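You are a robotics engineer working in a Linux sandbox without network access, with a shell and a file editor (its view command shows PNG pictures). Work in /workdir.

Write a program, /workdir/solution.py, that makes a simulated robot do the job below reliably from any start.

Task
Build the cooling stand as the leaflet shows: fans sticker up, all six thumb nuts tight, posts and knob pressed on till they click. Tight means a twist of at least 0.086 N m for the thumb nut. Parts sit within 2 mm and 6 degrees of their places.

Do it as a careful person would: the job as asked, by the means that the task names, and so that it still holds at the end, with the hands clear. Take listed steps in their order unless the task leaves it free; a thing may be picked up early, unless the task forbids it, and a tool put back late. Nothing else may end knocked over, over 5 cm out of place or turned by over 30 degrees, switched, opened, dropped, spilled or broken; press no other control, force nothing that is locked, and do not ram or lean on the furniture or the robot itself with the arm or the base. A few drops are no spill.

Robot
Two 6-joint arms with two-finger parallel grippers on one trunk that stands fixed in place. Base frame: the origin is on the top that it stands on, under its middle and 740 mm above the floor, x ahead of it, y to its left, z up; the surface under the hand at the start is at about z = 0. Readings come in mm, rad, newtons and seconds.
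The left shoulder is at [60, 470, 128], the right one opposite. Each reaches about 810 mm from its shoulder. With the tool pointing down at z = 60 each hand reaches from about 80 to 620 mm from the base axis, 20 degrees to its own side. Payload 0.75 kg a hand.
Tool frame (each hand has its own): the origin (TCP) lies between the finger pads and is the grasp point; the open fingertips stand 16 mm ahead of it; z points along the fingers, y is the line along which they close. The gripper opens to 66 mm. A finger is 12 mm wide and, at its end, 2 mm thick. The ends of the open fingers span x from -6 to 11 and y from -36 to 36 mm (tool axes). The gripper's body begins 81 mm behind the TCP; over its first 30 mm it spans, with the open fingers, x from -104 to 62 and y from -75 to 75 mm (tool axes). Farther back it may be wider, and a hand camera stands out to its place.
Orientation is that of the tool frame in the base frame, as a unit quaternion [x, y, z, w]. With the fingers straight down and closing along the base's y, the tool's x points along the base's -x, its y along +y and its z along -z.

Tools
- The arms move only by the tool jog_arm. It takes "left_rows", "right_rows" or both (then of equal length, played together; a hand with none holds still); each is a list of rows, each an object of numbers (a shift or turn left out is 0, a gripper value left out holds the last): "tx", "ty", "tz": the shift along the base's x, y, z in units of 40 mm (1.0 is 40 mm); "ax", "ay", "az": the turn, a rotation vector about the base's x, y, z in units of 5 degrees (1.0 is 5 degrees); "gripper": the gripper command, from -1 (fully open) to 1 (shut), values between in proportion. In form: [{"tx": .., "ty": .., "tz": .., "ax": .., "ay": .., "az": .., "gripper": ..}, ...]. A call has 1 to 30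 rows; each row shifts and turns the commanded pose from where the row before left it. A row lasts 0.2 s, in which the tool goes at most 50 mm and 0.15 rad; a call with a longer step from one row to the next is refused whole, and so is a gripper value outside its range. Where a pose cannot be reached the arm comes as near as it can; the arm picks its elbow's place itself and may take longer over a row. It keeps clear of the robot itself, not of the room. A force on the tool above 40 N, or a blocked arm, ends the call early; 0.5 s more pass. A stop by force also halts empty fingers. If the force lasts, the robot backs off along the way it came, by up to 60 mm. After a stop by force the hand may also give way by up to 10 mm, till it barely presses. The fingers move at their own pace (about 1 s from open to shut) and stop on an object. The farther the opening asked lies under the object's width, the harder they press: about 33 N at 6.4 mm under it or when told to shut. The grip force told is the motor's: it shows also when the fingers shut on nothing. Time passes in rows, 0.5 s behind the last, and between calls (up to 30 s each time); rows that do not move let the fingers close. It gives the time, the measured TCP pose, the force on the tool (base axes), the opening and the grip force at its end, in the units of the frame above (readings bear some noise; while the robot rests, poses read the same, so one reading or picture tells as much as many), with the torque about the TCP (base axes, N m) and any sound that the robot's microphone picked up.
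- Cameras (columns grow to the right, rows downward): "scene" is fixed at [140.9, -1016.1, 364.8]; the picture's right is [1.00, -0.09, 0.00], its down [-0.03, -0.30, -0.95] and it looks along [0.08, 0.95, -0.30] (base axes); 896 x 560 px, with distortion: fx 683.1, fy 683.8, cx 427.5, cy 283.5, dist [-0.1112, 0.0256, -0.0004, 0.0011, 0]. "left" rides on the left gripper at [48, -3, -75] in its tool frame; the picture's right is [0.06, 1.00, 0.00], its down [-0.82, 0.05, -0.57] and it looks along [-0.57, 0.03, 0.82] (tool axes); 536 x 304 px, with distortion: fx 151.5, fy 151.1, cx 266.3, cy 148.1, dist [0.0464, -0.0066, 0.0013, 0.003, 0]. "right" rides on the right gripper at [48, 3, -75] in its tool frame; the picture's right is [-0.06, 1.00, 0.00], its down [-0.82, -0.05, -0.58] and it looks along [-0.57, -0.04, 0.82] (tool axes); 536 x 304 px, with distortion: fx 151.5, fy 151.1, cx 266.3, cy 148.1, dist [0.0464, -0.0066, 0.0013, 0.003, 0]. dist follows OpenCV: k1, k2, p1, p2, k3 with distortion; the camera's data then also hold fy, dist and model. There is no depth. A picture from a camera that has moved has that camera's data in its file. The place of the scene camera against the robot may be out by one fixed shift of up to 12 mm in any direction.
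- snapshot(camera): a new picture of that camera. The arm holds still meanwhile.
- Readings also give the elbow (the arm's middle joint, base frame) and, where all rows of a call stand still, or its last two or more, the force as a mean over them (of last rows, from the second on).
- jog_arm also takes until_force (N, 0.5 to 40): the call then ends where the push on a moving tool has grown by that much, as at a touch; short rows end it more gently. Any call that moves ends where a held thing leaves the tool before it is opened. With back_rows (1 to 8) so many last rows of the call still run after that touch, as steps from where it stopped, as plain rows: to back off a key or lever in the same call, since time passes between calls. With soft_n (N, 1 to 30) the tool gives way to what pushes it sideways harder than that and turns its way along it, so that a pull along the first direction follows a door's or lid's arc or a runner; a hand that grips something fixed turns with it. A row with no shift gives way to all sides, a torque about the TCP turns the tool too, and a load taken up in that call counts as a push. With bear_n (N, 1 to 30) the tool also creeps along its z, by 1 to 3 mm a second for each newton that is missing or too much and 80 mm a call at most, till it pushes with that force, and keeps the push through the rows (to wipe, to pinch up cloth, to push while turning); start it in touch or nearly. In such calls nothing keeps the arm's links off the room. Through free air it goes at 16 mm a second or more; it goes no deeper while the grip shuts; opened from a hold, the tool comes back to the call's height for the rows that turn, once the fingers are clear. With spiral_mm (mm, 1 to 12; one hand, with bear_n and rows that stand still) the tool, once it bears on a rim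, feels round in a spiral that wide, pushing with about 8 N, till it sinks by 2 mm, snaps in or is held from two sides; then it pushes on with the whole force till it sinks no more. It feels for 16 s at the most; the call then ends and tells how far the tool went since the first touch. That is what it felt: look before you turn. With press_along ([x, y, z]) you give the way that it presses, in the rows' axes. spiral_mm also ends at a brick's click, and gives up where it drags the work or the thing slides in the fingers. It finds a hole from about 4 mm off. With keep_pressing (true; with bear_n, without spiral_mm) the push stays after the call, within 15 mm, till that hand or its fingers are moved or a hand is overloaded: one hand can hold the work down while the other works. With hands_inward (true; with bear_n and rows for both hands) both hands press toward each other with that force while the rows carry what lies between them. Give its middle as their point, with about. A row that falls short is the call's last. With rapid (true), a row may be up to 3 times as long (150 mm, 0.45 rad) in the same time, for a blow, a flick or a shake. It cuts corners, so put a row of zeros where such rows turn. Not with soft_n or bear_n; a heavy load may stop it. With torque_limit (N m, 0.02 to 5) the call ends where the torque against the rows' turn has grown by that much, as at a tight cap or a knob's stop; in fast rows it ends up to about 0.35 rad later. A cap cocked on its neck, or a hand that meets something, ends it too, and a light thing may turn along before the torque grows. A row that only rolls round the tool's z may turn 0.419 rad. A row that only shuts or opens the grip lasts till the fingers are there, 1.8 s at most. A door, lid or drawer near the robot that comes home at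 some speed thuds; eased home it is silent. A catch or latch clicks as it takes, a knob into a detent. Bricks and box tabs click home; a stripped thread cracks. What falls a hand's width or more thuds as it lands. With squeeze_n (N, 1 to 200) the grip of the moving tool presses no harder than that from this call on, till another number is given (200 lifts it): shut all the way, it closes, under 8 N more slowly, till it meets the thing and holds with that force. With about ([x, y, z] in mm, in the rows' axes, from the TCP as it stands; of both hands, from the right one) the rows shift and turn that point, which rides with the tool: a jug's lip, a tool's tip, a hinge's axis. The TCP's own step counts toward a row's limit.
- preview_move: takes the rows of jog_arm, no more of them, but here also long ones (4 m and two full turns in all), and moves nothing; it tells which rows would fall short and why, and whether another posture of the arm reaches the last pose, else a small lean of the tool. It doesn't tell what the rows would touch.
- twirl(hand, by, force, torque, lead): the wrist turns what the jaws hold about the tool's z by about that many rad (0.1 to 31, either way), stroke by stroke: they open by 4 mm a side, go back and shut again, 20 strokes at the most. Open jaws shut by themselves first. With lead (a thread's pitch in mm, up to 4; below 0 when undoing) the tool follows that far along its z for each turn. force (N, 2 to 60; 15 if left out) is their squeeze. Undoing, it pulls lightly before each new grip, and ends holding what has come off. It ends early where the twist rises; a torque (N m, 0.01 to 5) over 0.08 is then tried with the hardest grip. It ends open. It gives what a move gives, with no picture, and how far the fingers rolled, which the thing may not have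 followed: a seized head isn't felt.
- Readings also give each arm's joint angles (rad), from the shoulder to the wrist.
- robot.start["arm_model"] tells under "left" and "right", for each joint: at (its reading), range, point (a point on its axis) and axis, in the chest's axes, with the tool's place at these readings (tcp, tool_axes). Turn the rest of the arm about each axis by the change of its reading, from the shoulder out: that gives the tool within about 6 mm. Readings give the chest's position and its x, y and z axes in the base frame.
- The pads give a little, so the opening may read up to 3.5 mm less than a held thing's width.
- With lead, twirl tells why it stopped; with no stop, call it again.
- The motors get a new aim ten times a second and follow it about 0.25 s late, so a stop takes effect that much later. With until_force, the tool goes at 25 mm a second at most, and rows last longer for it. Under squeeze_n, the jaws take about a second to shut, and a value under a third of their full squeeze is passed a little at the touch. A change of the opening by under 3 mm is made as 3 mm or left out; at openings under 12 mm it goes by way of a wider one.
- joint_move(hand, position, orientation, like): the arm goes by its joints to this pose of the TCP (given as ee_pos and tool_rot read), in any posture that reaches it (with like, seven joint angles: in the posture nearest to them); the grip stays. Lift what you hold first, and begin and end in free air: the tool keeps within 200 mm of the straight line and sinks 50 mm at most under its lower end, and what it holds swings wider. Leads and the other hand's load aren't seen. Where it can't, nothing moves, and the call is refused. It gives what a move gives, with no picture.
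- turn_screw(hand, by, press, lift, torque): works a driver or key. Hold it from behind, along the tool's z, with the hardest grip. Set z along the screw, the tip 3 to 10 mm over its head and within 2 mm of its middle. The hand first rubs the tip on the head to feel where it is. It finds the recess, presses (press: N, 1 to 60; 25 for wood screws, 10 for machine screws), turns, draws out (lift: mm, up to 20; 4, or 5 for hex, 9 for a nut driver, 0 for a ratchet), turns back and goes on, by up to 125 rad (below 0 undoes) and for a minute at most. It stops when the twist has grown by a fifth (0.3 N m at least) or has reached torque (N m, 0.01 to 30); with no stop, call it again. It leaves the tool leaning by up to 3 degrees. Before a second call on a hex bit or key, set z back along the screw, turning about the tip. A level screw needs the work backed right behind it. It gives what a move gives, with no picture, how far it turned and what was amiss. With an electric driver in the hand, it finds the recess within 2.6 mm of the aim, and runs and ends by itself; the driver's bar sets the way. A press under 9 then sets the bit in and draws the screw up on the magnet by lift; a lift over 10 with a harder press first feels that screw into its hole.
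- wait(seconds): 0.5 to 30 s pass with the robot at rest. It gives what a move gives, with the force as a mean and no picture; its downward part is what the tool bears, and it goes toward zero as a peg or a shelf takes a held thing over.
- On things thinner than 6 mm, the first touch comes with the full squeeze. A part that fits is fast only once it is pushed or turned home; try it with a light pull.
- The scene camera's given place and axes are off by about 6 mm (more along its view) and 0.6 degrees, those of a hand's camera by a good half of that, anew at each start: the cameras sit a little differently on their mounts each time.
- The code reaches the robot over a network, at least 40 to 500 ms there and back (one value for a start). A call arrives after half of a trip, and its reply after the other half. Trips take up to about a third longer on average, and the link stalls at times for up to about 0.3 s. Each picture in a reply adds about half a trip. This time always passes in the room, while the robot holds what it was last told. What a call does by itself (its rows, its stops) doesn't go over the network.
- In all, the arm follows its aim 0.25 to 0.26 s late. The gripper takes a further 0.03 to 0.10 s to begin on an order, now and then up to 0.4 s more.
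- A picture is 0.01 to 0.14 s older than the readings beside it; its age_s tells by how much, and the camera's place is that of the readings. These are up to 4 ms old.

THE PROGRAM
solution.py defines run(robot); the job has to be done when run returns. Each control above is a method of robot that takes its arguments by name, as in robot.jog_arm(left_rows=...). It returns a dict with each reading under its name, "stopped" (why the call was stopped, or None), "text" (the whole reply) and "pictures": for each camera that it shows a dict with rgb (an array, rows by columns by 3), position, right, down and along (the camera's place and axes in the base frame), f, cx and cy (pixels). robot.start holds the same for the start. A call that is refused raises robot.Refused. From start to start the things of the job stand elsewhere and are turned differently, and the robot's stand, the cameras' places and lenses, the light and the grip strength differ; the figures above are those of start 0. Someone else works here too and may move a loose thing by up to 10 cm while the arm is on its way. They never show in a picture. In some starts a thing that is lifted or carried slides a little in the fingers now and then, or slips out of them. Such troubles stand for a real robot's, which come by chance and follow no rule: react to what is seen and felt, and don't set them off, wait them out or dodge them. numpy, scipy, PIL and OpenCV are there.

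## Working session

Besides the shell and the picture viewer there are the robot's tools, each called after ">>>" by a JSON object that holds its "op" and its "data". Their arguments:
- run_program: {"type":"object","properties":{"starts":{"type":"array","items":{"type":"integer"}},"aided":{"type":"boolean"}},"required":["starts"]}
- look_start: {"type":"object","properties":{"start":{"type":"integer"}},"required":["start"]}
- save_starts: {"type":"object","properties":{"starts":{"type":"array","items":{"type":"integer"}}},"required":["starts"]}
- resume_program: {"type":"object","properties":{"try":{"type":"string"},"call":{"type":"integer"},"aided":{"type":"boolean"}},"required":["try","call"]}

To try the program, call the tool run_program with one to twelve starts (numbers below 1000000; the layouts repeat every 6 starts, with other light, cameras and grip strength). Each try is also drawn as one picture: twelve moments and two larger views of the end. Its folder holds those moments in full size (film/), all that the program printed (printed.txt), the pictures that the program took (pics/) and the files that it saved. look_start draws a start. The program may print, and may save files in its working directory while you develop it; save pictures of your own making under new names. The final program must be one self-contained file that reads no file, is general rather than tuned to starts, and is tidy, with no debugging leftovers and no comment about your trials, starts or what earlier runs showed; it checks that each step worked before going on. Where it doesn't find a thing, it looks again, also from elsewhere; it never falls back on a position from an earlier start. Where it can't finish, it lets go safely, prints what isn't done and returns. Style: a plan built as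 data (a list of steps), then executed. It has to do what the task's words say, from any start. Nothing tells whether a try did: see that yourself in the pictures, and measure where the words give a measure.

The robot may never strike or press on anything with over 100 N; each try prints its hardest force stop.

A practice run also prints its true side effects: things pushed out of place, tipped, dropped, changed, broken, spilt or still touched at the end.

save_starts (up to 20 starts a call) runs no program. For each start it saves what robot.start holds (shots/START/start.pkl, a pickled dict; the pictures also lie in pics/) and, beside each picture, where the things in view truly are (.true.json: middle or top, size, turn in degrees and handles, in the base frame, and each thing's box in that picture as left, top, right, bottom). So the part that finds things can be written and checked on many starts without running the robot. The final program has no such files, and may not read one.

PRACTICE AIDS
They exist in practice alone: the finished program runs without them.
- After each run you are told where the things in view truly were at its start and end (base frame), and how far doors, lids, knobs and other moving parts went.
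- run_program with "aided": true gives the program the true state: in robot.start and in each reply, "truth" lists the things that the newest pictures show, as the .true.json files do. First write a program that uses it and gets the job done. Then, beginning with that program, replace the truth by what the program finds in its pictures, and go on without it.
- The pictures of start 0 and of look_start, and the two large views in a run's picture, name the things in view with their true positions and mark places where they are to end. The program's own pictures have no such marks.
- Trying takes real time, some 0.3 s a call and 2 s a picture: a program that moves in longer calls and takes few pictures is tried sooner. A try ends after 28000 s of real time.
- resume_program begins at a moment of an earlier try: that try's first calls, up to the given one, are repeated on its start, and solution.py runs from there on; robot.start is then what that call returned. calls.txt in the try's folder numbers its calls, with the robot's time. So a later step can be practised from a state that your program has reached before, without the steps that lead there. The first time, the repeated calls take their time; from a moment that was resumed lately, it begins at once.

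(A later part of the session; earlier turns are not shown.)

```bash
cd /workdir/dev; cat src/60_builder.py
```

```text
# ---------------------------------------------------------------------------- the plan

@dataclass(frozen=True, eq=False)
class Step:
    name: str
    actions: tuple  # the builder's methods that carry it out and check it
    kind: Kind = None
    seat: np.ndarray = None  # where the middle of the part's top face ends, in the base's frame
    pin: float = 0.0  # the height of the stud or peg that it goes over
    play: float = 0.0  # how far it slides down that pin


def make_plan():
    plan = [Step("parking the arms", ("withdraw",)), Step("finding the base", ("find_base",)),
            Step("finding the parts", ("survey",))]
    top = 0.0
    for kind in (FILTER, FAN, GUARD):
        plan += [Step(f"{kind.name} {number}", ("put_on", "check"), kind, station + (top + kind.height) * UP,
                      STUD_HEIGHT, STUD_HEIGHT - top) for number, station in enumerate(STATIONS, 1)]
        top += kind.height
    for kind, fasten, places, floor, pin, play in ((NUT, "screw_down", STUDS, top, STUD_HEIGHT, 4),
                                                   (POST, "press_home", PEGS, 0, PEG_HEIGHT, 8.5),
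                                                   (KNOB, "press_home", [SHAFT], 0, PEG_HEIGHT, 8.5)):
        plan += [Step(f"{kind.name} {number}", ("put_on", fasten, "check"), kind,
                      place + (floor + kind.height) * UP, pin, play) for number, place in enumerate(places, 1)]
    return plan + [Step("taking the hands away", ("withdraw",))]


# Views of the base: the point on it (x, y), the camera's distance, its yaw, pitch and roll in degrees.
CALIBRATION_VIEWS = [
    (0, 10, 250, 0, -8, 0), (0, 10, 230, 35, 0, 8), (40, 10, 200, 60, -10, -10), (-60, 10, 190, 20, 18, 0),
    (-70, 10, 190, -25, 0, 18), (0, 10, 200, -55, -5, 0), (70, 10, 190, -25, 15, -15),
    (80, 10, 180, 15, -22, -5), (0, 10, 175, 0, 5, 22), (-20, 10, 175, 10, -25, 0),
    (0, 10, 175, 0, 20, -15), (0, 10, 260, 10, 10, 0)]
ENOUGH_VIEWS = 7
# The points of the table from which it is searched for parts.
SURVEY_POINTS = [(260, -480), (410, -480), (420, -350), (300, -380), (190, -330), (150, -200), (410, -210),
                 (410, -80), (280, -60), (150, -70), (210, 70), (370, 60)]
# Views of a place where a part has fallen, from above and aslant: the camera's yaw and pitch in degrees.
WIDE_VIEWS = [(0, 0), (70, -10), (-70, -10)]
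SLANT_VIEWS = [(0, 25), (115, 25), (-115, 25), (0, -45)]
TAKING_LEAN, SETTING_LEAN = 53 * DEG, 42 * DEG  # how far the hand may lean over the table
PAD_MIDDLE = 1.5  # along the tool's x
NUT_TWIST = 0.13  # N m, well over the least that counts as tight
WIND = 2.7  # the wrist turns a nut from this far one way to this far the other way


def viewing(target, distance, yaw, pitch=0.0, roll=0.0):
    """The tool pose whose camera has the target in the part of its picture clear of the fingers."""
    pose = pointing_down((0, 0, 0), yaw, pitch, roll)
    return frame(target - apply(pose, (48 - 0.26 * distance, 0, -75 + 0.966 * distance)), pose[:3, :3])


def holding(kind, pitch=0.0, shift=0.0):
    """The tool's pose in a part's frame when it holds the part, shift off its middle along x."""
    axes = pointing_down((0, 0, 0), 0, pitch)[:3, :3]
    depth = kind.grip_depth - 5 * abs(np.sin(pitch))
    below = 0.6 * depth if abs(pitch) < 60 * DEG else kind.height / 2
    return frame((shift, 0, -below) - axes @ (PAD_MIDDLE, 0, TIP - 0.4 * depth), axes)


class PinSearch:
    """Where a pin may lie against the place where it was seen, given where it was not felt."""

    def __init__(self):
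        span = np.arange(-4, 4.1, 0.25)
        self.places = plane_grid(span, span, 0)
        distance = norm(self.places, axis=-1)
        self.belief = np.exp(-0.5 * (distance / 0.6) ** 2) + 0.08 * np.exp(-0.5 * (distance / 1.6) ** 2)

    def best(self):
        return self.places.reshape(-1, 3)[cv2.GaussianBlur(self.belief, (0, 0), 2.4).argmax()]

    def missed(self, offset):
        self.belief *= 1 - 0.85 * np.exp(-(norm(self.places[..., :2] - offset[:2], axis=-1) / 0.9) ** 4)


# ---------------------------------------------------------------------------- the builder

class Builder:
    def __init__(self, robot):
        self.left, self.right = Arm(robot, "left"), Arm(robot, "right")
        self.bench = Bench([self.left.shoulder, self.right.shoulder])
        self.middle = 0.0  # where the right fingers meet, along the tool's y
        self.surveys = 0
        self.fumbled = None  # the held part, if it has once failed to go on
        self.lost = []  # parts that have gone astray, where they were last
        self.missed = []  # tool poses at which taking a part went wrong

    # ------------------------------------------------------------ looking

    def park(self, arm):
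        rest = pointing_down((330, 0.88 * arm.shoulder[1], 270))
        if arm.tool[2, 3] > 170:
            arm.bend_elbow(arm.solve(rest))
        arm.travel(rest, 150)

    def look_at(self, arm, target, distance, yaw, pitch=0.0, roll=0.0):
        """A picture of a point, from as nearly that way as the arm can reach; None if it cannot."""
        view = viewing(target, distance, yaw, pitch, roll)
        back = frame(target, rotation(heading(arm.bearing(target) - np.pi / 2) * 5 * DEG)) @ frame(-target)
        for _ in range(10):
            if self.bench.gaps(apply(view, hand_points(FULL_OPENING))).min() > 12 and arm.allowed(view, 120):
                arm.travel(view, 120, None if arm.held else FULL_OPENING)
                return arm.look().without([arm.held.kind.corners(arm.tool @ arm.held.pose)] if arm.held else [], 5)
            view = back @ view
        return None

    def look_round(self, target, distance, views):
        arm = self.right
        return list(filter(None, [self.look_at(arm, target, distance, arm.bearing(target) + turn * DEG, pitch * DEG)
                                  for turn, pitch in views]))

    def find_base(self, _step):
        arm = self.right
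        for place in ((260, -220), (260, -350), (260, -100)):
            arm.travel(viewing(np.r_[place, PLATE_Z], 300, 0, -8 * DEG), 150)
            picture = arm.look()
            fit = search_base(picture)
            if fit.support > 0.7:
                arm.calibration.add(arm.q, picture, fit)
                self.bench.base = arm.calibration.update(level(*fit.pose[:2, 3], PLATE_Z, yaw_of(fit.pose)),
                                                         (100, 100, 1))
                return self.calibrate(arm)
        raise Failed("the base is not in sight")

    def calibrate(self, arm):
        bench, calibration, whites = self.bench, arm.calibration, []
        base_spread = (100, 100, 1) if arm is self.right else (0.1, 0.1, 0.0005)
        for x, y, distance, yaw, pitch, roll in CALIBRATION_VIEWS:
            target = apply(bench.base, (x, y, 0))
            target -= max(norm((target - arm.shoulder)[:2]) - 620, 0) * heading(arm.bearing(target))
            facing = yaw_of(bench.base) + np.pi / 2 if arm is self.right else arm.bearing(target)
            picture = self.look_at(arm, target, distance, facing + yaw * DEG, pitch * DEG, roll * DEG)
            if picture is None:
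                continue
            picture = bench.without_built(picture, bench.base)
            fit = fit_edges([(picture, picture.gray)], base_edges, bench.base, [15, 15, 15, 0.08, 0.08, 0.08],
                            (7, 5, 3, 2, 1.5))
            if fit.support < 0.7:
                fit = search_base(picture)
            if fit.support > 0.7:
                calibration.add(arm.q, picture, fit)
                bench.base = calibration.update(bench.base, base_spread)
                pixels = picture.project(apply(fit.pose, plane_grid(np.arange(-40, 41, 20), [-25], 0)))
                whites += list(sample(picture.rgb, pixels)[0][picture.shows(pixels)])
        if len(calibration.views) < ENOUGH_VIEWS:
            raise Failed(f"the {arm.side} camera does not see the base well enough")
        arm.white = arm.white * np.median(whites / np.mean(whites, 1)[:, None], 0)

    def survey(self, _step=None):
        """Looks the table over for loose parts, each time from other places."""
        arm = self.right
        turn, distance = ((0, 240), (35, 215), (-35, 270))[self.surveys % 3]
        self.surveys += 1
        for place in SURVEY_POINTS:
            picture = self.look_at(arm, np.r_[place, 0.0], distance, arm.bearing(place) + turn * DEG)
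            if picture is not None:
                self.bench.note(picture, place, 220)

    def locate_base(self, picture, least_support=0.45):
        """The base's pose as this picture shows it; where little of it shows, mostly as last seen."""
        bench = self.bench
        for spread in (3, 0.3):
            fit = bench.fit_base(picture, bench.base, spread, (5, 3, 2, 1.5))
            if fit.matched > 18:
                break
        note('   base', round(fit.support, 2), round(fit.matched), show(fit.pose))
        if fit.matched + 2 < least_support * fit.seen:
            raise Failed("the base is not where it was")
        bench.base = level(*fit.pose[:2, 3], PLATE_Z, yaw_of(fit.pose))
        return fit.pose

    def find_base_again(self):
        """Looks at the whole base, which may have been moved with all that is built on it."""
        bench, known = self.bench, self.bench.base
        for distance, turn in ((260, 0), (300, 40), (300, -40)):
            picture = self.look_at(self.right, known[:3, 3], distance, yaw_of(known) + np.pi / 2 + turn * DEG)
            if picture is None:
                continue
            guesses = [known] + guess_base(picture, yaw_of(known) + np.arange(-60, 61, 6) * DEG)
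            fit = max((bench.fit_base(picture, guess, 15, (9, 7, 5, 3, 2, 1.5)) for guess in guesses),
                      key=lambda fit: fit.matched)
            note('   base again', round(fit.support, 2), round(fit.matched), show(fit.pose))
            if fit.support > 0.7 and fit.matched > 35:
                bench.base = level(*fit.pose[:2, 3], PLATE_Z, yaw_of(fit.pose))
                return
        raise Failed("the base is not in sight")

    def seek(self, kind, place, hints=()):
        """Looks round a place for a part that has fallen, and closely at each spot where it may lie tipped."""
        def spots(views, centre, reach):
            found = colour_spots([bench.without_alike(view, kind) for view in views], kind, centre, reach)
            return [spot for spot in found if len(views) > 1 and bench.gaps(spot[None]).min() > -8]

        bench = self.bench
        wide = self.look_round(np.r_[place, 20], 200, WIDE_VIEWS)
        note('   sought', self.right.robot.n, place, spots(wide, place, 150))
        if kind.square and bench.enter_fallen(find_fallen(wide, kind, place, bench.base)):
            return True
        for spot in [*spots(wide, place, 150)[:2], *hints]:
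            close = self.look_round(spot, 145 + max(kind.width, kind.height) / 2, SLANT_VIEWS)
            if len(close) > 1 and any(bench.enter_fallen(find_tipped(close, kind, guess))
                                      for guess in spots(close, spot[:2], 40)[:1] + [spot]):
                return True
        return False

    def find_part(self, kind):
        """The loose part of a kind that is best taken next: a fallen one first, as it may be in the way."""
        def choices():
            return [part for part in self.bench.loose if part.kind is kind]

        def cost(part):
            return next(self.grips(self.right, part), [100])[0] - 10 * part.support - 1000 * part.fallen

        for part in list(self.lost):
            if part.kind is not kind or self.seek(kind, part.place, [np.r_[part.middle[:2], 25]] * kind.square):
                self.lost.remove(part)
        if not choices():
            self.survey()
        for place in [self.bench.base[:2, 3]] + SURVEY_POINTS:
            if choices():
                return min(choices(), key=cost)
            self.seek(kind, np.array(place))
        raise Failed(f"no {kind.name} is in sight")

    # ------------------------------------------------------------ taking parts

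    def grips(self, arm, part):
        """The ways to take a part that the arm can reach, as (cost, turn, grip), the best first."""
        kind, bearing, ways = part.kind, arm.bearing(part.place), []
        hand = hand_points(kind.opening, kind.width)
        turns = np.arange(0, 360, 180 if kind is GUARD and not part.fallen else 90 if kind.square else 15) * DEG
        if not kind.square:
            turns += np.arctan2(part.pose[2, 1], part.pose[2, 0]) if part.tipped else bearing - yaw_of(part.pose)
        pitches = (0, -8, 8, -15, 15, -22, 22, -30) + (30, -38, 38) * part.fallen
        if part.tipped:
            pitches = range(-140, 141, 5)
        shifts = (0, -12, 12) + (-19, 19) * part.fallen if kind.square else [0]
        for turn, pitch, shift in itertools.product(turns, pitches, shifts):
            grip = holding(kind, pitch * DEG, shift)
            tool = part.pose @ level(0, 0, 0, turn) @ grip
            spin = abs(wrapped(yaw_of(tool) + np.pi - bearing))
            lean = np.arccos(np.clip(-tool[2, 2], -1, 1))
            if spin < 155 * DEG and lean < TAKING_LEAN:
                points = apply(tool, hand)
                tight = crowding(self.bench.gaps(points, part)) + 20 * max(-points[:, 2].min(), 0)
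                tried = sum(norm((tool - other)[:3, 3]) < 8 and abs(tool[:3, 1] @ other[:3, 1]) > 0.9
                            for other in self.missed)
                reach = norm((apply(tool, (0, 0, -40)) - arm.shoulder)[:2])
                cramped = max(135 + 40 * min(1.6 * np.sin(spin), 1) - reach, 0)  # by the arm's own body
                askew = 0.15 * abs(pitch) + 1.5 * max(abs(pitch) - (75 if kind.square else 45), 0)
                cost = tight + 30 * tried + cramped + spin + 9 * lean + askew + 0.7 * abs(shift)
                ways.append((cost, turn, grip, tool))
        for cost, turn, grip, tool in sorted(ways, key=lambda way: way[0]):
            if arm.solve(raised(tool, TRAVEL_Z + 40 - tool[2, 3] / 2)) is not None and arm.solve(tool) is not None:
                yield cost, turn, grip

    def choose_grip(self, arm, part):
        """Turns the part's frame to the best way to take it, and returns the tool's pose in that frame."""
        ways = list(itertools.islice(self.grips(arm, part), 40))
        for margin, (_, turn, grip) in itertools.product((6, 2), ways):
            pose, inward = part.pose @ level(0, 0, 0, turn), frame(-margin * heading(arm.bearing(part.place)))
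            if arm.allowed(inward @ pose @ grip, part.kind.travel_height):
                part.pose = pose
                return grip
        self.bench.loose.remove(part)
        raise Failed(f"no way to take the {part.kind.name}")

    def hover(self, arm, part, goal):
        near = norm((goal - arm.tool)[:2, 3]) < 30
        arm.travel(goal, 0 if near else part.kind.travel_height, part.kind.opening)
        if not part.tipped and not self.bench.see_again(arm.look(), part):
            raise Failed(f"the {part.kind.name} is not where it was")

    def pick(self, arm, part):
        kind = part.kind

        def over(height):
            return raised(part.pose @ grip, height)

        grip = self.choose_grip(arm, part)
        self.hover(arm, part, over(kind.grip_depth + max(TRAVEL_Z - part.pose[2, 3], 45)))
        grip = self.choose_grip(arm, part)
        self.hover(arm, part, over(kind.grip_depth + 25))
        self.bench.loose.remove(part)
        self.lost.append(part)
        self.missed.append(over(0))
        arm.move(over(kind.grip_depth + 8))
        arm.settle(over(kind.grip_depth + 4), tolerance=0.8, tries=3, free=not part.fallen)
        arm.move(over(0), step=8, free=False)
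        arm.settle(over(0), tolerance=0.8, free=not part.fallen)
        if not kind.fills(arm.grip(0)):
            raise Failed(f"the fingers did not close on the {kind.name}")
        seen = inverse(arm.tool) @ part.pose
        arm.held = Sighting(kind, pointing_down((seen[0, 3], self.middle if arm is self.right else 0, seen[2, 3]),
                                                0, np.arctan2(seen[0, 2], -seen[2, 2])))
        note('   took', arm.robot.n, show(inverse(seen) @ arm.held.pose))
        self.lost.remove(part)
        self.missed = []
        arm.rise(25)

    def free_spots(self, arm, kind):
        """Free spots of the table where the right arm can take a part well, the best first."""
        def cost(spot):
            reaches = [norm(spot - each.shoulder[:2]) for each in (arm, self.right)]
            rim = np.r_[spot, 0] + (kind.width / 2 + 12) * heading(np.arange(12) * np.pi / 6)
            return (0.15 * sum(max(0, reach - 545, 220 - reach) for reach in reaches)
                    + 0.01 * norm(spot - arm.tool[:2, 3]) + max(0, 20 - self.bench.gaps(rim).min()))

        return sorted(plane_grid(range(100, 420, 15), range(-520, 120, 15), 0)[..., :2].reshape(-1, 2), key=cost)[:100]

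    def put_down(self, arm):
        """Sets the held part on a free spot of the table, as nearly upright as the hand can lean."""
        bench, kind, held = self.bench, arm.held.kind, arm.held.pose
        pitch, hand = np.arctan2(-held[0, 2], -held[2, 2]), hand_points(kind.opening, kind.width)
        leaning = pointing_down((0, 0, 0), 0, np.clip(pitch, -SETTING_LEAN, SETTING_LEAN))
        corners = kind.corners(leaning @ held)
        foot = np.r_[corners.mean(0)[:2], np.vstack([corners, apply(leaning, hand)])[:, 2].min()]
        awkward = abs(pitch) > 32 * DEG
        height = kind.travel_height + 30 * awkward
        for spot, turn in itertools.product(self.free_spots(arm, kind), (0, 70, -70, 130, -130)[:1 + 4 * awkward]):
            tool = level(*spot, 0, arm.bearing(spot) + turn * DEG) @ frame(-foot) @ leaning
            if bench.gaps(apply(tool, hand)).min() > 3 + 5 * awkward and arm.allowed(tool, height):
                arm.travel(raised(tool, 15), height)
                arm.settle(raised(tool, 6), tolerance=1, tries=2)
                arm.move(raised(tool, -1), step=4, free=False)
                self.release(arm)
                (self.lost if awkward else bench.loose).append(Sighting(kind, tool @ held, 0.5, 300.0))
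                return
        raise Failed(f"no room to lay the {kind.name} down")

    def relay(self, part):
        """The left arm brings a part within reach of the right one."""
        self.park(self.right)
        if len(self.left.calibration.views) < ENOUGH_VIEWS:
            self.calibrate(self.left)
        self.pick(self.left, part)
        self.put_down(self.left)
        self.park(self.left)

    def release(self, arm):
        kind, arm.held = arm.held.kind, None
        arm.grip(kind.opening)
        arm.rise(kind.grip_depth + 12)

    def fetch(self, part):
        """The right arm takes a part, unless that first has to be brought nearer or set upright."""
        right, left = (next(self.grips(arm, part), [np.inf])[0] for arm in (self.right, self.left))
        if left + 3 < right and (right == np.inf or norm(part.place - self.right.shoulder[:2]) > 570):
            return self.relay(part)
        self.pick(self.right, part)
        held = self.right.held.pose
        if part.fallen and (abs(held[0, 3]) > 9 or -held[2, 2] < np.cos(20 * DEG)):  # too awkward to work with
            self.put_down(self.right)

    # ------------------------------------------------------------ putting parts on

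    def best_turn(self, step, held):
        """The part's turn against the base that leaves the hand most room at its seat."""
        arm, bench, kind = self.right, self.bench, step.kind
        ahead = arm.bearing(bench.seat(step)[:3, 3]) - yaw_of(bench.base)

        def cost(turn):
            tool = bench.base @ level(*step.seat, turn) @ inverse(held)
            tight = 0 if kind.square else crowding(bench.gaps(apply(tool, hand_points(kind.opening))))
            return (tight + 0.05 * abs(wrapped(turn - ahead)) / DEG
                    + 100 * (arm.solve(raised(tool, 60)) is None))

        return min(np.arange(0, 360, 90 if kind.square else 10) * DEG, key=cost)

    def measure_held(self, picture):
        """Finds how the part sits in the right fingers."""
        arm = self.right
        held, pose = arm.held, arm.tool @ arm.held.pose
        if held.kind.square:
            fit = fit_part([picture], held.kind, pose, (3, 1, 2, 0.01, 0.1, 0.02), (4.5, 3.3, 2, 1.3, 0))
        else:
            fit = fit_outline(picture, held.kind, pose, (3, 0.3, 0.05, 0.003, 0.05 if held.kind is POST else 0.003))
        note('   held', arm.robot.n, round(fit.support, 2), round(fit.matched), show(inverse(pose) @ fit.pose),
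             (inverse(arm.tool) @ fit.pose)[:3, 3])
        if fit.support < 0.3:
            raise Failed(f"the {held.kind.name} is not seen in the fingers")
        held.pose = inverse(arm.tool) @ fit.pose
        if held.kind.square:
            self.middle = held.pose[1, 3]

    def line_up(self, step):
        """Brings the held part over its pin; returns the tool's pose at which the two touch."""
        arm, bench, kind = self.right, self.bench, step.kind
        touching = level(*step.seat[:2], step.pin + kind.height, self.best_turn(step, arm.held.pose))
        if not kind.square:
            backdrop = np.array([np.clip(step.seat[0], -100, 100), -30, 44 + kind.height])
            showing = frame(backdrop - 22 * touching[:3, 0], touching[:3, :3])
            arm.travel(bench.base @ showing @ inverse(arm.held.pose), kind.travel_height)
            self.measure_held(arm.look())
        arm.travel(raised(bench.base @ touching @ inverse(arm.held.pose), 10), kind.travel_height)
        picture = arm.look()
        if kind.square:
            self.measure_held(picture)
        picture.hide(kind.corners(arm.tool @ arm.held.pose))
        return self.locate_base(picture) @ touching @ inverse(arm.held.pose)

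    def feel_in(self, step, touching):
        """Sets the part down lightly, where its pin most likely is, till it sinks over the pin."""
        arm, search = self.right, PinSearch()
        underside = apply(arm.held.pose, -step.kind.height * UP)
        top, enough = touching[2, 3], min(0.6 * step.play, 4)
        for _ in range(12):
            goal = frame(search.best() + (top - touching[2, 3]) * UP) @ touching
            arm.settle(arm.calibration.tool(arm.swing(arm.solve(goal), 3)), underside)
            arm.follow([arm.swing(arm.q, top - depth - arm.tool[2, 3]) for depth in (0, 3)], free=False)
            height = np.inf
            while top - enough < arm.tool[2, 3] < height - 0.6:
                height = arm.tool[2, 3]
                arm.follow([arm.swing(arm.q, -3)], free=False)
            note('   tap', arm.robot.n, search.best()[:2], apply(arm.tool, underside) - apply(touching, underside))
            if arm.tool[2, 3] <= top - enough:
                return top
            search.missed(apply(arm.tool, underside) - apply(touching, underside))
            top = max(top, arm.tool[2, 3])
            arm.follow([arm.swing(arm.q, top + 3 - arm.tool[2, 3])], free=False)
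        raise Failed(f"the {step.kind.name} does not go over its pin")

    def put_on(self, step):
        arm, bench, kind = self.right, self.bench, step.kind
        if step in bench.built:
            return
        arm.sounds = ""
        for _ in range(6):
            if arm.held:
                break
            part = self.find_part(kind)
            offset = apply(inverse(bench.seat(step)), part.pose[:3, 3])
            if norm(offset[:2]) < 3 and offset[2] < (3 if kind.square else 6.5) and not part.tipped:
                bench.loose.remove(part)
                bench.built.append(step)
                return
            self.fetch(part)
        if not arm.held:
            raise Failed(f"the {kind.name} does not stay upright")
        touching = self.line_up(step)
        top = self.feel_in(step, touching)
        bottom = top - step.play + max(kind.grip_depth - kind.height, 0)
        arm.press(frame(arm.tool[:3, 3], touching[:3, :3]), bottom, 8 if kind.square else 0)
        note('   short', arm.robot.n, arm.tool[2, 3] - bottom)
        if kind.square and arm.tool[2, 3] > bottom + 4:
            raise Failed(f"the {kind.name} jams on the studs")
        bench.built.append(step)
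        self.release(arm)

    def take_nut(self, step, offset, afresh):
        """Grips the nut on its stud with the wrist wound back, offset along the pads."""
        arm = self.right

        def wound():
            top = self.bench.seat(step)[:3, 3] + UP
            return level(*top, arm.bearing(top) + WIND) @ holding(NUT) @ frame((PAD_MIDDLE - offset, 0, 0))

        if afresh or arm.adrift:
            arm.travel(raised(wound(), 22), wound()[2, 3] + 22, NUT.width + 10)
            self.locate_base(arm.look(), 0)
            arm.move(raised(wound(), 4), step=8)
        else:
            arm.follow([arm.swing(arm.q, 3)], free=False)
            arm.roll(-WIND - arm.q[5])
        arm.settle(wound(), tolerance=0.8, tries=3)
        if not NUT.fills(arm.grip(0)):
            raise Failed("the fingers did not close on the nut")
        arm.follow([arm.swing(arm.q, -1.5)], free=False)

    def screw_down(self, step):
        """Turns the nut down in long strokes, and once it bears, slowly till it is tight."""
        arm, bears, tight = self.right, False, NUT_TWIST
        for stroke in range(20):
            self.take_nut(step, 2.0 if bears else 0.5, stroke % 4 == 0)
            note('   wound', round(arm.q[5], 2), apply(inverse(arm.tool), self.bench.seat(step)[:3, 3]))
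            if bears:
                stopped = arm.roll(0.6, 0.05, torque_limit=tight)
            else:
                stopped = arm.roll(WIND - arm.q[5], 0.2, torque_limit=0.045)
            note('   stroke', arm.robot.n, bears, round(arm.q[5], 2), apply(inverse(arm.tool), self.bench.seat(step)[:3, 3]), arm.opening, stopped, arm.sounds)
            arm.grip(NUT.width + 10)
            if bears and "torque" in str(stopped):
                arm.rise(20)
                return
            tight = max(tight - 0.015 * bears, 0.1)
            bears = bool(stopped) and not bears
        raise Failed("the nut does not come tight")

    def press_home(self, step):
        """Presses on the part's top with the shut fingertips till it snaps home."""
        arm = self.right
        if "snap" in arm.sounds:
            return
        top = self.bench.seat(step)[:3, 3]
        tool = pointing_down(top, arm.bearing(top)) @ frame((-2.5, 0, -TIP))
        arm.travel(raised(tool, 12), tool[2, 3] + 12, 0)
        arm.grip(0)
        arm.settle(raised(tool, 5), tolerance=0.8)
        arm.press(tool, tool[2, 3] - 4, 32)
        note('   pressed', arm.robot.n, arm.tool[:3, 3] - tool[:3, 3], arm.sounds)
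        arm.rise(15)
        if "snap" not in arm.sounds:
            raise Failed(f"the {step.kind.name} did not click")

    def check(self, step):
        """Makes sure in a picture that the part sits at its place."""
        arm, bench, kind = self.right, self.bench, step.kind
        top = bench.seat(step)[:3, 3]
        picture = self.look_at(arm, top, 140, arm.bearing(top))
        if picture is None:
            raise Failed(f"the {kind.name}'s place cannot be looked at")
        seat = self.locate_base(picture) @ frame(step.seat)
        fit = fit_part([picture], kind, seat, (0.4, 0.4, 3, 0.03, 0.03, 0.02), (4, 3, 2, 0))
        note('   check', arm.robot.n, round(fit.support, 2), round(fit.matched), show(inverse(seat) @ fit.pose))
        high = fit.pose[2, 3] > seat[2, 3] + 4
        if fit.support < (0.6 if kind.square else 0.3) or high and kind.square:
            bench.built.remove(step)
            self.lost.append(Sighting(kind, seat))
            raise Failed(f"the {kind.name} is not at its place")
        if high:
            raise Failed(f"the {kind.name} stands too high")

    # ------------------------------------------------------------ when something goes wrong

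    def lift_clear(self):
        """Notes what has left the fingers, and lifts the hands over all that is on the table."""
        for arm in (self.left, self.right):
            if arm.held and not arm.held.kind.fills(arm.opening):
                self.lost.append(Sighting(arm.held.kind, arm.tool @ arm.held.pose))
                arm.held = None
            if arm.tool[2, 3] < TRAVEL_Z + TIP:
                if not arm.held:
                    arm.grip(min(arm.opening + 12, FULL_OPENING))
                arm.rise(TRAVEL_Z + TIP + 10 - arm.tool[2, 3])

    def recover(self):
        """Gets ready to try a step again; a part that twice would not go on is gripped afresh."""
        self.lift_clear()
        if self.left.held:
            self.put_down(self.left)
        if self.left.tool[1, 3] < 300:
            self.park(self.left)
        if len(self.right.calibration.views) >= ENOUGH_VIEWS:
            self.find_base_again()
        if self.right.held and self.right.held is self.fumbled and self.right.held.kind is not GUARD:
            self.put_down(self.right)
        self.fumbled = self.right.held

    def withdraw(self, _step=None):
        """Lays down whatever is held and takes both hands away."""
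        self.lift_clear()
        for arm in (self.left, self.right):
            if arm.held:
                self.put_down(arm)
            self.park(arm)
```

```bash
cd /workdir/dev; cat src/35_parts.py
```

```text
# ---------------------------------------------------------------------------- the parts

# A part's frame lies in the middle of its top face.
WORK_AREA = ((50.0, 500.0), (-555.0, 175.0))
CORNER_HOLES = [np.array([x, y, 0.0]) for x in (-20, 20) for y in (-20, 20)]
HUES = {"orange": (12, 40, 0.40), "brass": (37, 66, 0.42), "red": (-18, 13, 0.38),
        "blue": (200, 242, 0.42), "green": (110, 162, 0.22)}  # from, to, least saturation
MAP_STEP = 1.5


def colour_layers(picture):
    """The gray image, and where the picture is black or has each of HUES."""
    hue, saturation, value = cv2.split(cv2.cvtColor(picture.rgb, cv2.COLOR_RGB2HSV))
    layers = {name: (((hue - low) % 360 < high - low) & (saturation > least)).astype(np.float32)
              for name, (low, high, least) in HUES.items()}
    white = np.percentile(picture.gray, 90)
    black = (value < 0.36 * white) & (value * saturation < 0.08 * white)
    return dict(layers, black=black.astype(np.float32), gray=picture.gray)


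class TopView:
    """A picture's layers as seen from straight above, for things of a given height."""

    def __init__(self, picture, centre, reach):
        self.picture, self.layers = picture, colour_layers(picture)
        self.centre, self.reach = centre, reach
        self.axes = [np.arange(max(low - 45, middle - reach - 45), min(high, middle + reach) + 45,
                               MAP_STEP) for middle, (low, high) in zip(centre, WORK_AREA)]
        self.pixels = {}

    def ring(self, layer, z, inner, outer, hidden=0.0):
        """The layer's mean over a ring round every place; hidden where little of the ring shows."""
        if z not in self.pixels:
            pixels = self.picture.project(plane_grid(*self.axes, z))
            self.pixels[z] = pixels, self.picture.shows(pixels).astype(np.float32)
        pixels, shown = self.pixels[z]
        span = np.arange(-int(outer / MAP_STEP), int(outer / MAP_STEP) + 1) * MAP_STEP
        distance = np.hypot(*np.meshgrid(span, span))
        kernel = ((distance >= inner) & (distance <= outer)).astype(np.float32)
        total, cover = (cv2.filter2D(image, -1, kernel / kernel.sum())
                        for image in (sample(self.layers[layer], pixels, cv2.INTER_LINEAR) * shown, shown))
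        return np.where(cover > 0.6, total / np.maximum(cover, 0.1), hidden)

    def peaks(self, score, count):
        tops = (score >= cv2.dilate(score, np.ones((13, 13)))) & (score > 0.35)
        rows, columns = np.nonzero(tops)
        places = []
        for k in np.argsort(-score[rows, columns]):
            place = np.array([self.axes[0][columns[k]], self.axes[1][rows[k]]])
            if all(norm(place - other) > 12 for other in places):
                places.append(place)
        return places[:count]


def darker(inner, outer):
    return 1 - (inner + 3) / (outer + 3)


def filter_score(view):
    contrast = darker(view.ring("gray", 8, 0, 18, 255), view.ring("gray", 8, 22, 26))
    rim = view.ring("orange", 8, 22, 26) - view.ring("orange", 8, 0, 18)
    return np.minimum(1.3 * rim, 5 * contrast)


def fan_score(view):
    blades = view.ring("gray", 15, 12, 21, 255)
    around = np.minimum(view.ring("gray", 15, 0, 8), view.ring("gray", 15, 24, 29))
    return np.minimum(1.5 * darker(blades, around), 1.5 * view.ring("green", 15, 0, 8))


def guard_score(view):
    coloured = sum(view.ring(layer, 12, 0, 28) for layer in ("orange", "blue", "green"))
    contrast = darker(view.ring("gray", 12, 0, 26, 255), view.ring("gray", 12, 33, 42))
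    return np.minimum(1.8 * contrast, 1.8 - 3 * coloured)


def nut_score(view):
    return view.ring("brass", 12, 0, 7) - 2 * view.ring("brass", 8, 13, 17)


def knob_score(view):
    return view.ring("red", 15, 0, 10) - 2 * view.ring("red", 10, 19, 23)


def post_score(view):
    side = (view.ring("blue", 3, 0, 6) + view.ring("blue", 20, 0, 6)) / 2
    cap = darker(view.ring("gray", 48, 0, 9, 255), view.ring("gray", 48, 13, 18))
    return 0.5 * side + 0.9 * np.clip(cap, 0, 0.6) - 0.6 * view.ring("blue", 48, 0, 9)


HOLE_EDGES = [circle_edges(hole, 2.15, 10, False) for hole in CORNER_HOLES]
FILTER_EDGES = np.vstack([circle_edges(np.zeros(3), 21.9, 48, False)] + HOLE_EDGES)
FAN_EDGES = np.vstack([circle_edges(np.zeros(3), 23.0, 48, False)] + HOLE_EDGES)
STICKER_EDGES = circle_edges(np.zeros(3), 10.5, 12, True)
THREAD_EDGES = circle_edges(np.zeros(3), 1.85, 8, False, 2)
SOCKET_EDGES = circle_edges(np.zeros(3), 3, 12, False, 2)
NUT_HEAD = 9.0  # the height of its knurled head; below that it has a narrower collar
SQUARE_OUTLINE = rounded_outline(25, 25, 4.5, 2.5)


def filter_edges(camera):
    return np.vstack([face_edges(FILTER_EDGES, depth, camera) for depth in (0, 8)])


def fan_edges(camera):
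    return np.vstack([face_edges(FAN_EDGES, depth, camera) for depth in (0, 15)]
                     + [face_edges(STICKER_EDGES, 0, camera)])


def guard_edges(camera):
    return prism_edges(*SQUARE_OUTLINE, 0, -3, camera)


def nut_edges(camera):
    def clear_of(radius, z, rows):
        """The edges that are not seen against or behind a disc."""
        sight = camera - rows[:, :3]
        return rows[norm(rows[:, :2] + sight[:, :2] * (z - rows[:, 2:3]) / sight[:, 2:], axis=1) > radius]

    if abs(camera[2]) > 0.55 * norm(camera):
        rim = [face_edges(circle_edges(np.zeros(3), 7.25, 32, True), depth, camera) for depth in (0, NUT_HEAD)]
    else:
        rim = [clear_of(4.5, -12, cylinder_edges(7.25, 0, -NUT_HEAD, camera, 32)),
               clear_of(7.25, -NUT_HEAD, cylinder_edges(4.5, -NUT_HEAD, -12, camera, 20))]
    return np.vstack(rim + [face_edges(THREAD_EDGES, depth, camera) for depth in (0, 12)])


def post_edges(camera):
    return cylinder_edges(10, 0, -48, camera)


def knob_edges(camera):
    return np.vstack([cylinder_edges(10.25, 0, -17, camera), face_edges(SOCKET_EDGES, 17, camera)])


def mixed(*weights):
    return lambda picture: picture.rgb @ np.float32(weights)


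def tint(*weights):
    """How strongly a colour shows, in light and in shade alike."""
    return lambda picture: 100 * (picture.rgb @ np.float32(weights)) / (picture.gray + 40)


@dataclass(frozen=True)
class Kind:
    name: str
    square: bool
    width: float
    height: float
    rests_at: float  # the height of its underside as it is laid out
    grip_depth: float  # how far the fingertips reach below its top
    colour: str
    image: callable  # makes of a picture the image in which its edges show best
    edges: callable
    score: callable

    @property
    def opening(self):
        return min(self.width + 16, FULL_OPENING)

    @property
    def travel_height(self):
        return TRAVEL_Z + TIP + max(self.height - self.grip_depth, 0)

    def fills(self, opening):
        return self.width - 4.5 < opening < self.width + 2

    def turned_over(self, pose):
        return pose @ frame(-self.height * UP, np.diag([1, -1, -1]))

    def corners(self, pose):
        angles = np.arange(8) * np.pi / 4 + np.pi / 4
        rim = heading(angles[::2]) * np.sqrt(2) if self.square else heading(angles) * 1.08
        return apply(pose, np.r_[rim * self.width / 2, rim * self.width / 2 - self.height * UP])


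FILTER = Kind("dust filter", True, 50, 8, 0, 6.5, "orange", mixed(0.7, 0.3, 0), filter_edges, filter_score)
FAN = Kind("fan", True, 50, 15, 0, 11, "black", mixed(0.3, 0.5, 0.2), fan_edges, fan_score)
GUARD = Kind("finger guard", True, 50, 3, 9, 7, "black", mixed(-0.2, -0.7, -0.1), guard_edges, guard_score)
NUT = Kind("thumb nut", False, 14.5, 12, 0, 9, "brass", mixed(1, 0, -1), nut_edges, nut_score)
POST = Kind("post", False, 21, 48, 0, 20, "blue", mixed(-0.7, -0.7, 0.7), post_edges, post_score)
KNOB = Kind("knob", False, 20.5, 17, 0, 13, "red", tint(1, -1, 0), knob_edges, knob_score)
KINDS = (FILTER, FAN, GUARD, NUT, POST, KNOB)


@dataclass(eq=False)
class Sighting:
    kind: Kind
    pose: np.ndarray
    support: float = 1.0
    distance: float = 1.0
    fallen: bool = False  # it may lie aslant, or on other things

    @property
    def place(self):
        return self.pose[:2, 3]

    @property
    def middle(self):
        return apply(self.pose, -self.kind.height / 2 * UP)

    @property
    def tipped(self):
        return self.pose[2, 2] < np.cos(30 * DEG)

    @property
    def body(self):
        """An upright block or cylinder round the part: its top's pose, its half width, whether it is square."""
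        if not self.tipped:
            return self.pose, self.kind.width / 2, self.kind.square
        corners = self.kind.corners(self.pose) - self.middle
        return frame(self.middle + corners[:, 2].max() * UP), norm(corners[:, :2], axis=1).max(), False

    def overlaps(self, other):
        return (norm(other.place - self.place) < 0.42 * (other.kind.width + self.kind.width)
                and not (self.fallen != other.fallen and self.kind is not other.kind))


def fit_part(pictures, kind, pose, spread, reaches):
    """Fits a part near pose; the search widths are in mm."""
    spread = np.array(spread, float)
    if not kind.square:
        spread[5] = 1e-4
    scale = np.mean([picture.focal[0] / norm((pose - picture.pose)[:3, 3]) for picture in pictures])
    return fit_edges([(picture, kind.image(picture)) for picture in pictures], kind.edges, pose, spread,
                     np.maximum(scale * np.array(reaches), 1.5), 4.0)


def fit_lying(picture, kind, pose):
    return fit_part([picture], kind, pose, (3, 3, kind.width / 35, 0.01, 0.01, 0.1), (4, 2, 2, 0))


def fit_outline(picture, kind, pose, spread):
    """Fits a round part by its dark outline against the white plate."""
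    flank = NUT_HEAD if kind is NUT else kind.height
    return fit_edges([(picture, -picture.rgb.min(2))], lambda camera: cylinder_edges(kind.width / 2, 0, -flank, camera),
                     pose, (*spread, 1e-4), (5, 3, 2, 1.5), 8.0)


def match_square(picture, kind, place, z, reach=12):
    """A square part's pose within reach of place, by the best match of its pattern."""
    image = {FILTER: picture.rgb @ np.float32((1, 0, -1)), FAN: picture.gray,
             GUARD: -60 * np.log(picture.gray + 5)}[kind]
    span = np.arange(-36.0 - reach, 36.1 + reach)
    grid = plane_grid(place[0] + span, place[1] + span, z)
    view, shown = picture.top_view(image, grid)
    patch = plane_grid(span[reach:-reach], span[reach:-reach], 0)
    radius, slots = norm(patch, axis=-1), 0
    if kind is GUARD:
        slots = 0.5 * correlation(4 * picture.top_view(-picture.rgb[..., 2], grid)[0], shown,
                                  np.cos((radius - 7.6) * 2 * np.pi / 4.15), (radius > 4) & (radius < 22))
    guesses = []
    for yaw in np.arange(0, 90, 6) * DEG:
        local = np.abs(patch @ rotation(UP * yaw))[..., :2]
        outside = local.max(-1) - 25
        pattern = outside < 0
        weights = (outside < 4) * (radius > 17) * 1.0
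        if kind is not GUARD:
            pattern &= (radius > 23) & (norm(local - 20, axis=-1) > 2.5)
            weights[outside > 0] *= 0.4
        score = (correlation(view, shown, pattern, weights) + slots)[36:-36, 36:-36]
        best = np.unravel_index(score.argmax(), score.shape)
        guesses.append((score[best], level(*grid[36:-36, 36:-36][best], yaw)))
    return max(guesses, key=lambda guess: guess[0])


def guess_parts(view, kind):
    """Level poses at which the view may show a part of this kind, with how well each matches."""
    picture, z = view.picture, kind.rests_at + kind.height
    if min(len(axis) for axis in view.axes) < 30:
        return
    for place in view.peaks(kind.score(view).astype(np.float32), 8):
        steep = norm(np.r_[place, z] - picture.pose[:3, 3]) < 1.8 * (picture.pose[2, 3] - z)
        if (steep and norm(place - view.centre) < view.reach
                and all(low < value < high for value, (low, high) in zip(place, WORK_AREA))):
            yield match_square(picture, kind, place, z) if kind.square else (1, level(*place, z))


def find_parts(picture, kinds, centre, reach):
    """The parts of these kinds that stand on the table within reach of centre."""
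    view, found = TopView(picture, centre, reach), []
    for kind in kinds:
        for match, pose in guess_parts(view, kind):
            if match < (0.5 if kind is GUARD else 0.35):
                continue
            fit = fit_lying(picture, kind, pose)
            if fit.support < 0.6 or fit.matched < 20 or kind is GUARD and not black_frame(picture, fit.pose):
                continue
            pose = along_rails(picture, fit.pose) if kind is GUARD else fit.pose
            found.append(Sighting(kind, pose, fit.support * min(match, 1), norm(pose[:3, 3] - picture.pose[:3, 3])))
    return found


def find_fallen(pictures, kind, centre, base):
    """The square parts near centre, also those a little aslant or on other things; the likeliest first."""
    def fit_freely(views, pose):
        return fit_part(views, kind, pose, (6, 6, 15, 0.25, 0.25, 0.2), (5, 4, 3, 2, 2, 0))

    tilts = [np.eye(4)] + [frame(axes=rotation(0.4 * heading(k * np.pi / 3))) for k in range(6)]
    past_base = [picture.without([apply(base, PLATE_OUTLINE[0])]) for picture in pictures]
    found = []
    for picture, floor in itertools.product(pictures, (0, 25, 50)):
        for _, guess in guess_parts(TopView(picture.relative_to(frame(floor * UP)), centre, 170), kind):
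            guess = raised(guess, floor)
            if any(norm((guess - part.pose)[:3, 3]) < 10 and part.support > 0.8 for part in found):
                continue
            fit = max((fit_freely([picture], guess @ tilt) for tilt in tilts), key=lambda fit: fit.matched)
            if fit.support < 0.5 or fit.matched < 20:
                continue
            for pose in (fit.pose, level(*fit.pose[:3, 3], yaw_of(fit.pose)), guess):
                fit = fit_freely(past_base if pose[2, 3] < 20 else pictures, pose)
                if fit.support > 0.6 and fit.matched > 60 and (kind is not GUARD or black_frame(picture, fit.pose)):
                    found.append(Sighting(kind, fit.pose, fit.support, 100.0, fallen=True))
    return sorted(found, key=lambda part: -part.support)


def colour_spots(pictures, kind, centre, reach):
    """The places near centre, on the table or over it, where all the pictures have the kind's colour."""
    span = np.arange(-reach, reach + 1, 3.0)
    grid = np.vstack([plane_grid(centre[0] + span, centre[1] + span, z) for z in range(6, 90, 4)])
    score, spots = np.zeros(grid.shape[:2]), []
    for picture in pictures:
        blur = 0.42 * kind.width * picture.focal[0] / norm(picture.pose[:3, 3] - np.r_[centre, 20])
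        layer = cv2.GaussianBlur((colour_layers(picture)[kind.colour] - 0.06) * picture.clear, (0, 0), blur)
        score += np.log(picture.top_view(layer, grid)[0] + 0.08) / len(pictures)
    score -= norm(grid[..., :2] - centre, axis=-1) / 300
    while score.max() > np.log(0.11) and len(spots) < 6:
        spots.append(grid.reshape(-1, 3)[score.argmax()])
        score[norm(grid[..., :2] - spots[-1][:2], axis=-1) < 20 + kind.width / 2] = -np.inf
    return spots


def facing(picture, pose):
    """The cosine of the slant at which a picture shows the top of a part."""
    camera = apply(inverse(pose), picture.pose[:3, 3])
    return camera[2] / norm(camera)


def right_way_round(pictures, kind, pose):
    """The pose or its reverse: a fan's top has the sticker, a post's the cap; flat parts may lie either way up."""
    def marked(trial):
        ring = apply(trial, 4.5 * heading(np.arange(8.0)[None]))
        shares = [picture.top_view(colour_layers(picture)["green" if kind is FAN else "black"], ring)[0].mean()
                  for picture in pictures if facing(picture, trial) > 0.35]
        return max(shares, default=0.3)

    return max((pose, kind.turned_over(pose)), key=marked if kind in (FAN, POST) else lambda trial: trial[2, 2])


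def find_tipped(pictures, kind, spot):
    """The ways in which a part may lie at a spot, from pictures taken all round it; the likeliest first."""
    def fit_freely(views, pose):
        reaches = np.array((9, 7, 5, 3, 2, 0)) * min(max(kind.width, kind.height) / 40, 1)
        return fit_part(views, kind, pose, (10, 10, 10, 0.3, 0.3, 0.3), reaches)

    fits, found = [], []
    for tilt, count in ((0, 1), (30, 6), (60, 10), (90, 12)):
        for turn in np.arange(count) * 2 * np.pi / count:
            pose = frame(spot, rotation(tilt * DEG * heading(turn))) @ frame(kind.height / 2 * UP)
            if kind.square:
                picture = max(pictures, key=lambda picture: facing(picture, pose))
                pose = pose @ match_square(picture.relative_to(pose), kind, (0, 0), 0, 30)[1]
                pose = fit_freely([picture], pose).pose
            fits.append(fit_freely(pictures, pose))
    poses = [fit.pose for fit in sorted(fits, key=lambda fit: -fit.matched * fit.support)[:4]]
    if kind in (NUT, KNOB):
        poses += [fit_freely(pictures, kind.turned_over(pose)).pose for pose in poses]
    else:
        poses = [right_way_round(pictures, kind, pose) for pose in poses]
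    for pose in poses:
        fits = [fit_part([picture], kind, pose, [1] * 3 + [0.02] * 3, (0, 0)) for picture in pictures]
        matched, seen = np.sum([(fit.matched, fit.seen) for fit in fits], 0)
        note('   tipped', round(matched / max(seen, 1), 2), round(matched), show(pose))
        if not kind.square and pose[2, 2] > np.cos(15 * DEG):
            pose = frame(pose[:3, 3])
        if matched > max(0.55 * seen, 55):
            found.append((matched ** 2 / seen, Sighting(kind, pose, matched / seen, fallen=True)))
    return [part for _, part in sorted(found, key=lambda entry: -entry[0])]


def along_rails(picture, pose):
    """A guard's pose, with its x along the wooden rails that it lies on."""
    points = [(a * x, b * y, -3) for a in (-1, 1) for b in (-1, 1) for x in (28, 32, 36) for y in (9, 13)]

    def wood(trial):
        colours = sample(picture.rgb, picture.project(apply(trial, [points])))[0]
        return np.maximum(colours[:, 0] - colours[:, 2], 0).sum()

    return max((pose, pose @ level(0, 0, 0, np.pi / 2)), key=wood)


def black_frame(picture, pose):
    """Whether the frame of a square part is colourless and darker than what lies round it."""
    def colour(out):
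        points = [(a * x, b * y, 0) for a in (-1, 1) for b in (-1, 1) for x, y in ((out, 14), (14, out))]
        return np.median(sample(picture.rgb, picture.project(apply(pose, [points])))[0], 0)

    return np.ptp(colour(22)) < 0.4 * colour(22).max() and colour(22).mean() < 0.88 * colour(36).mean()
```

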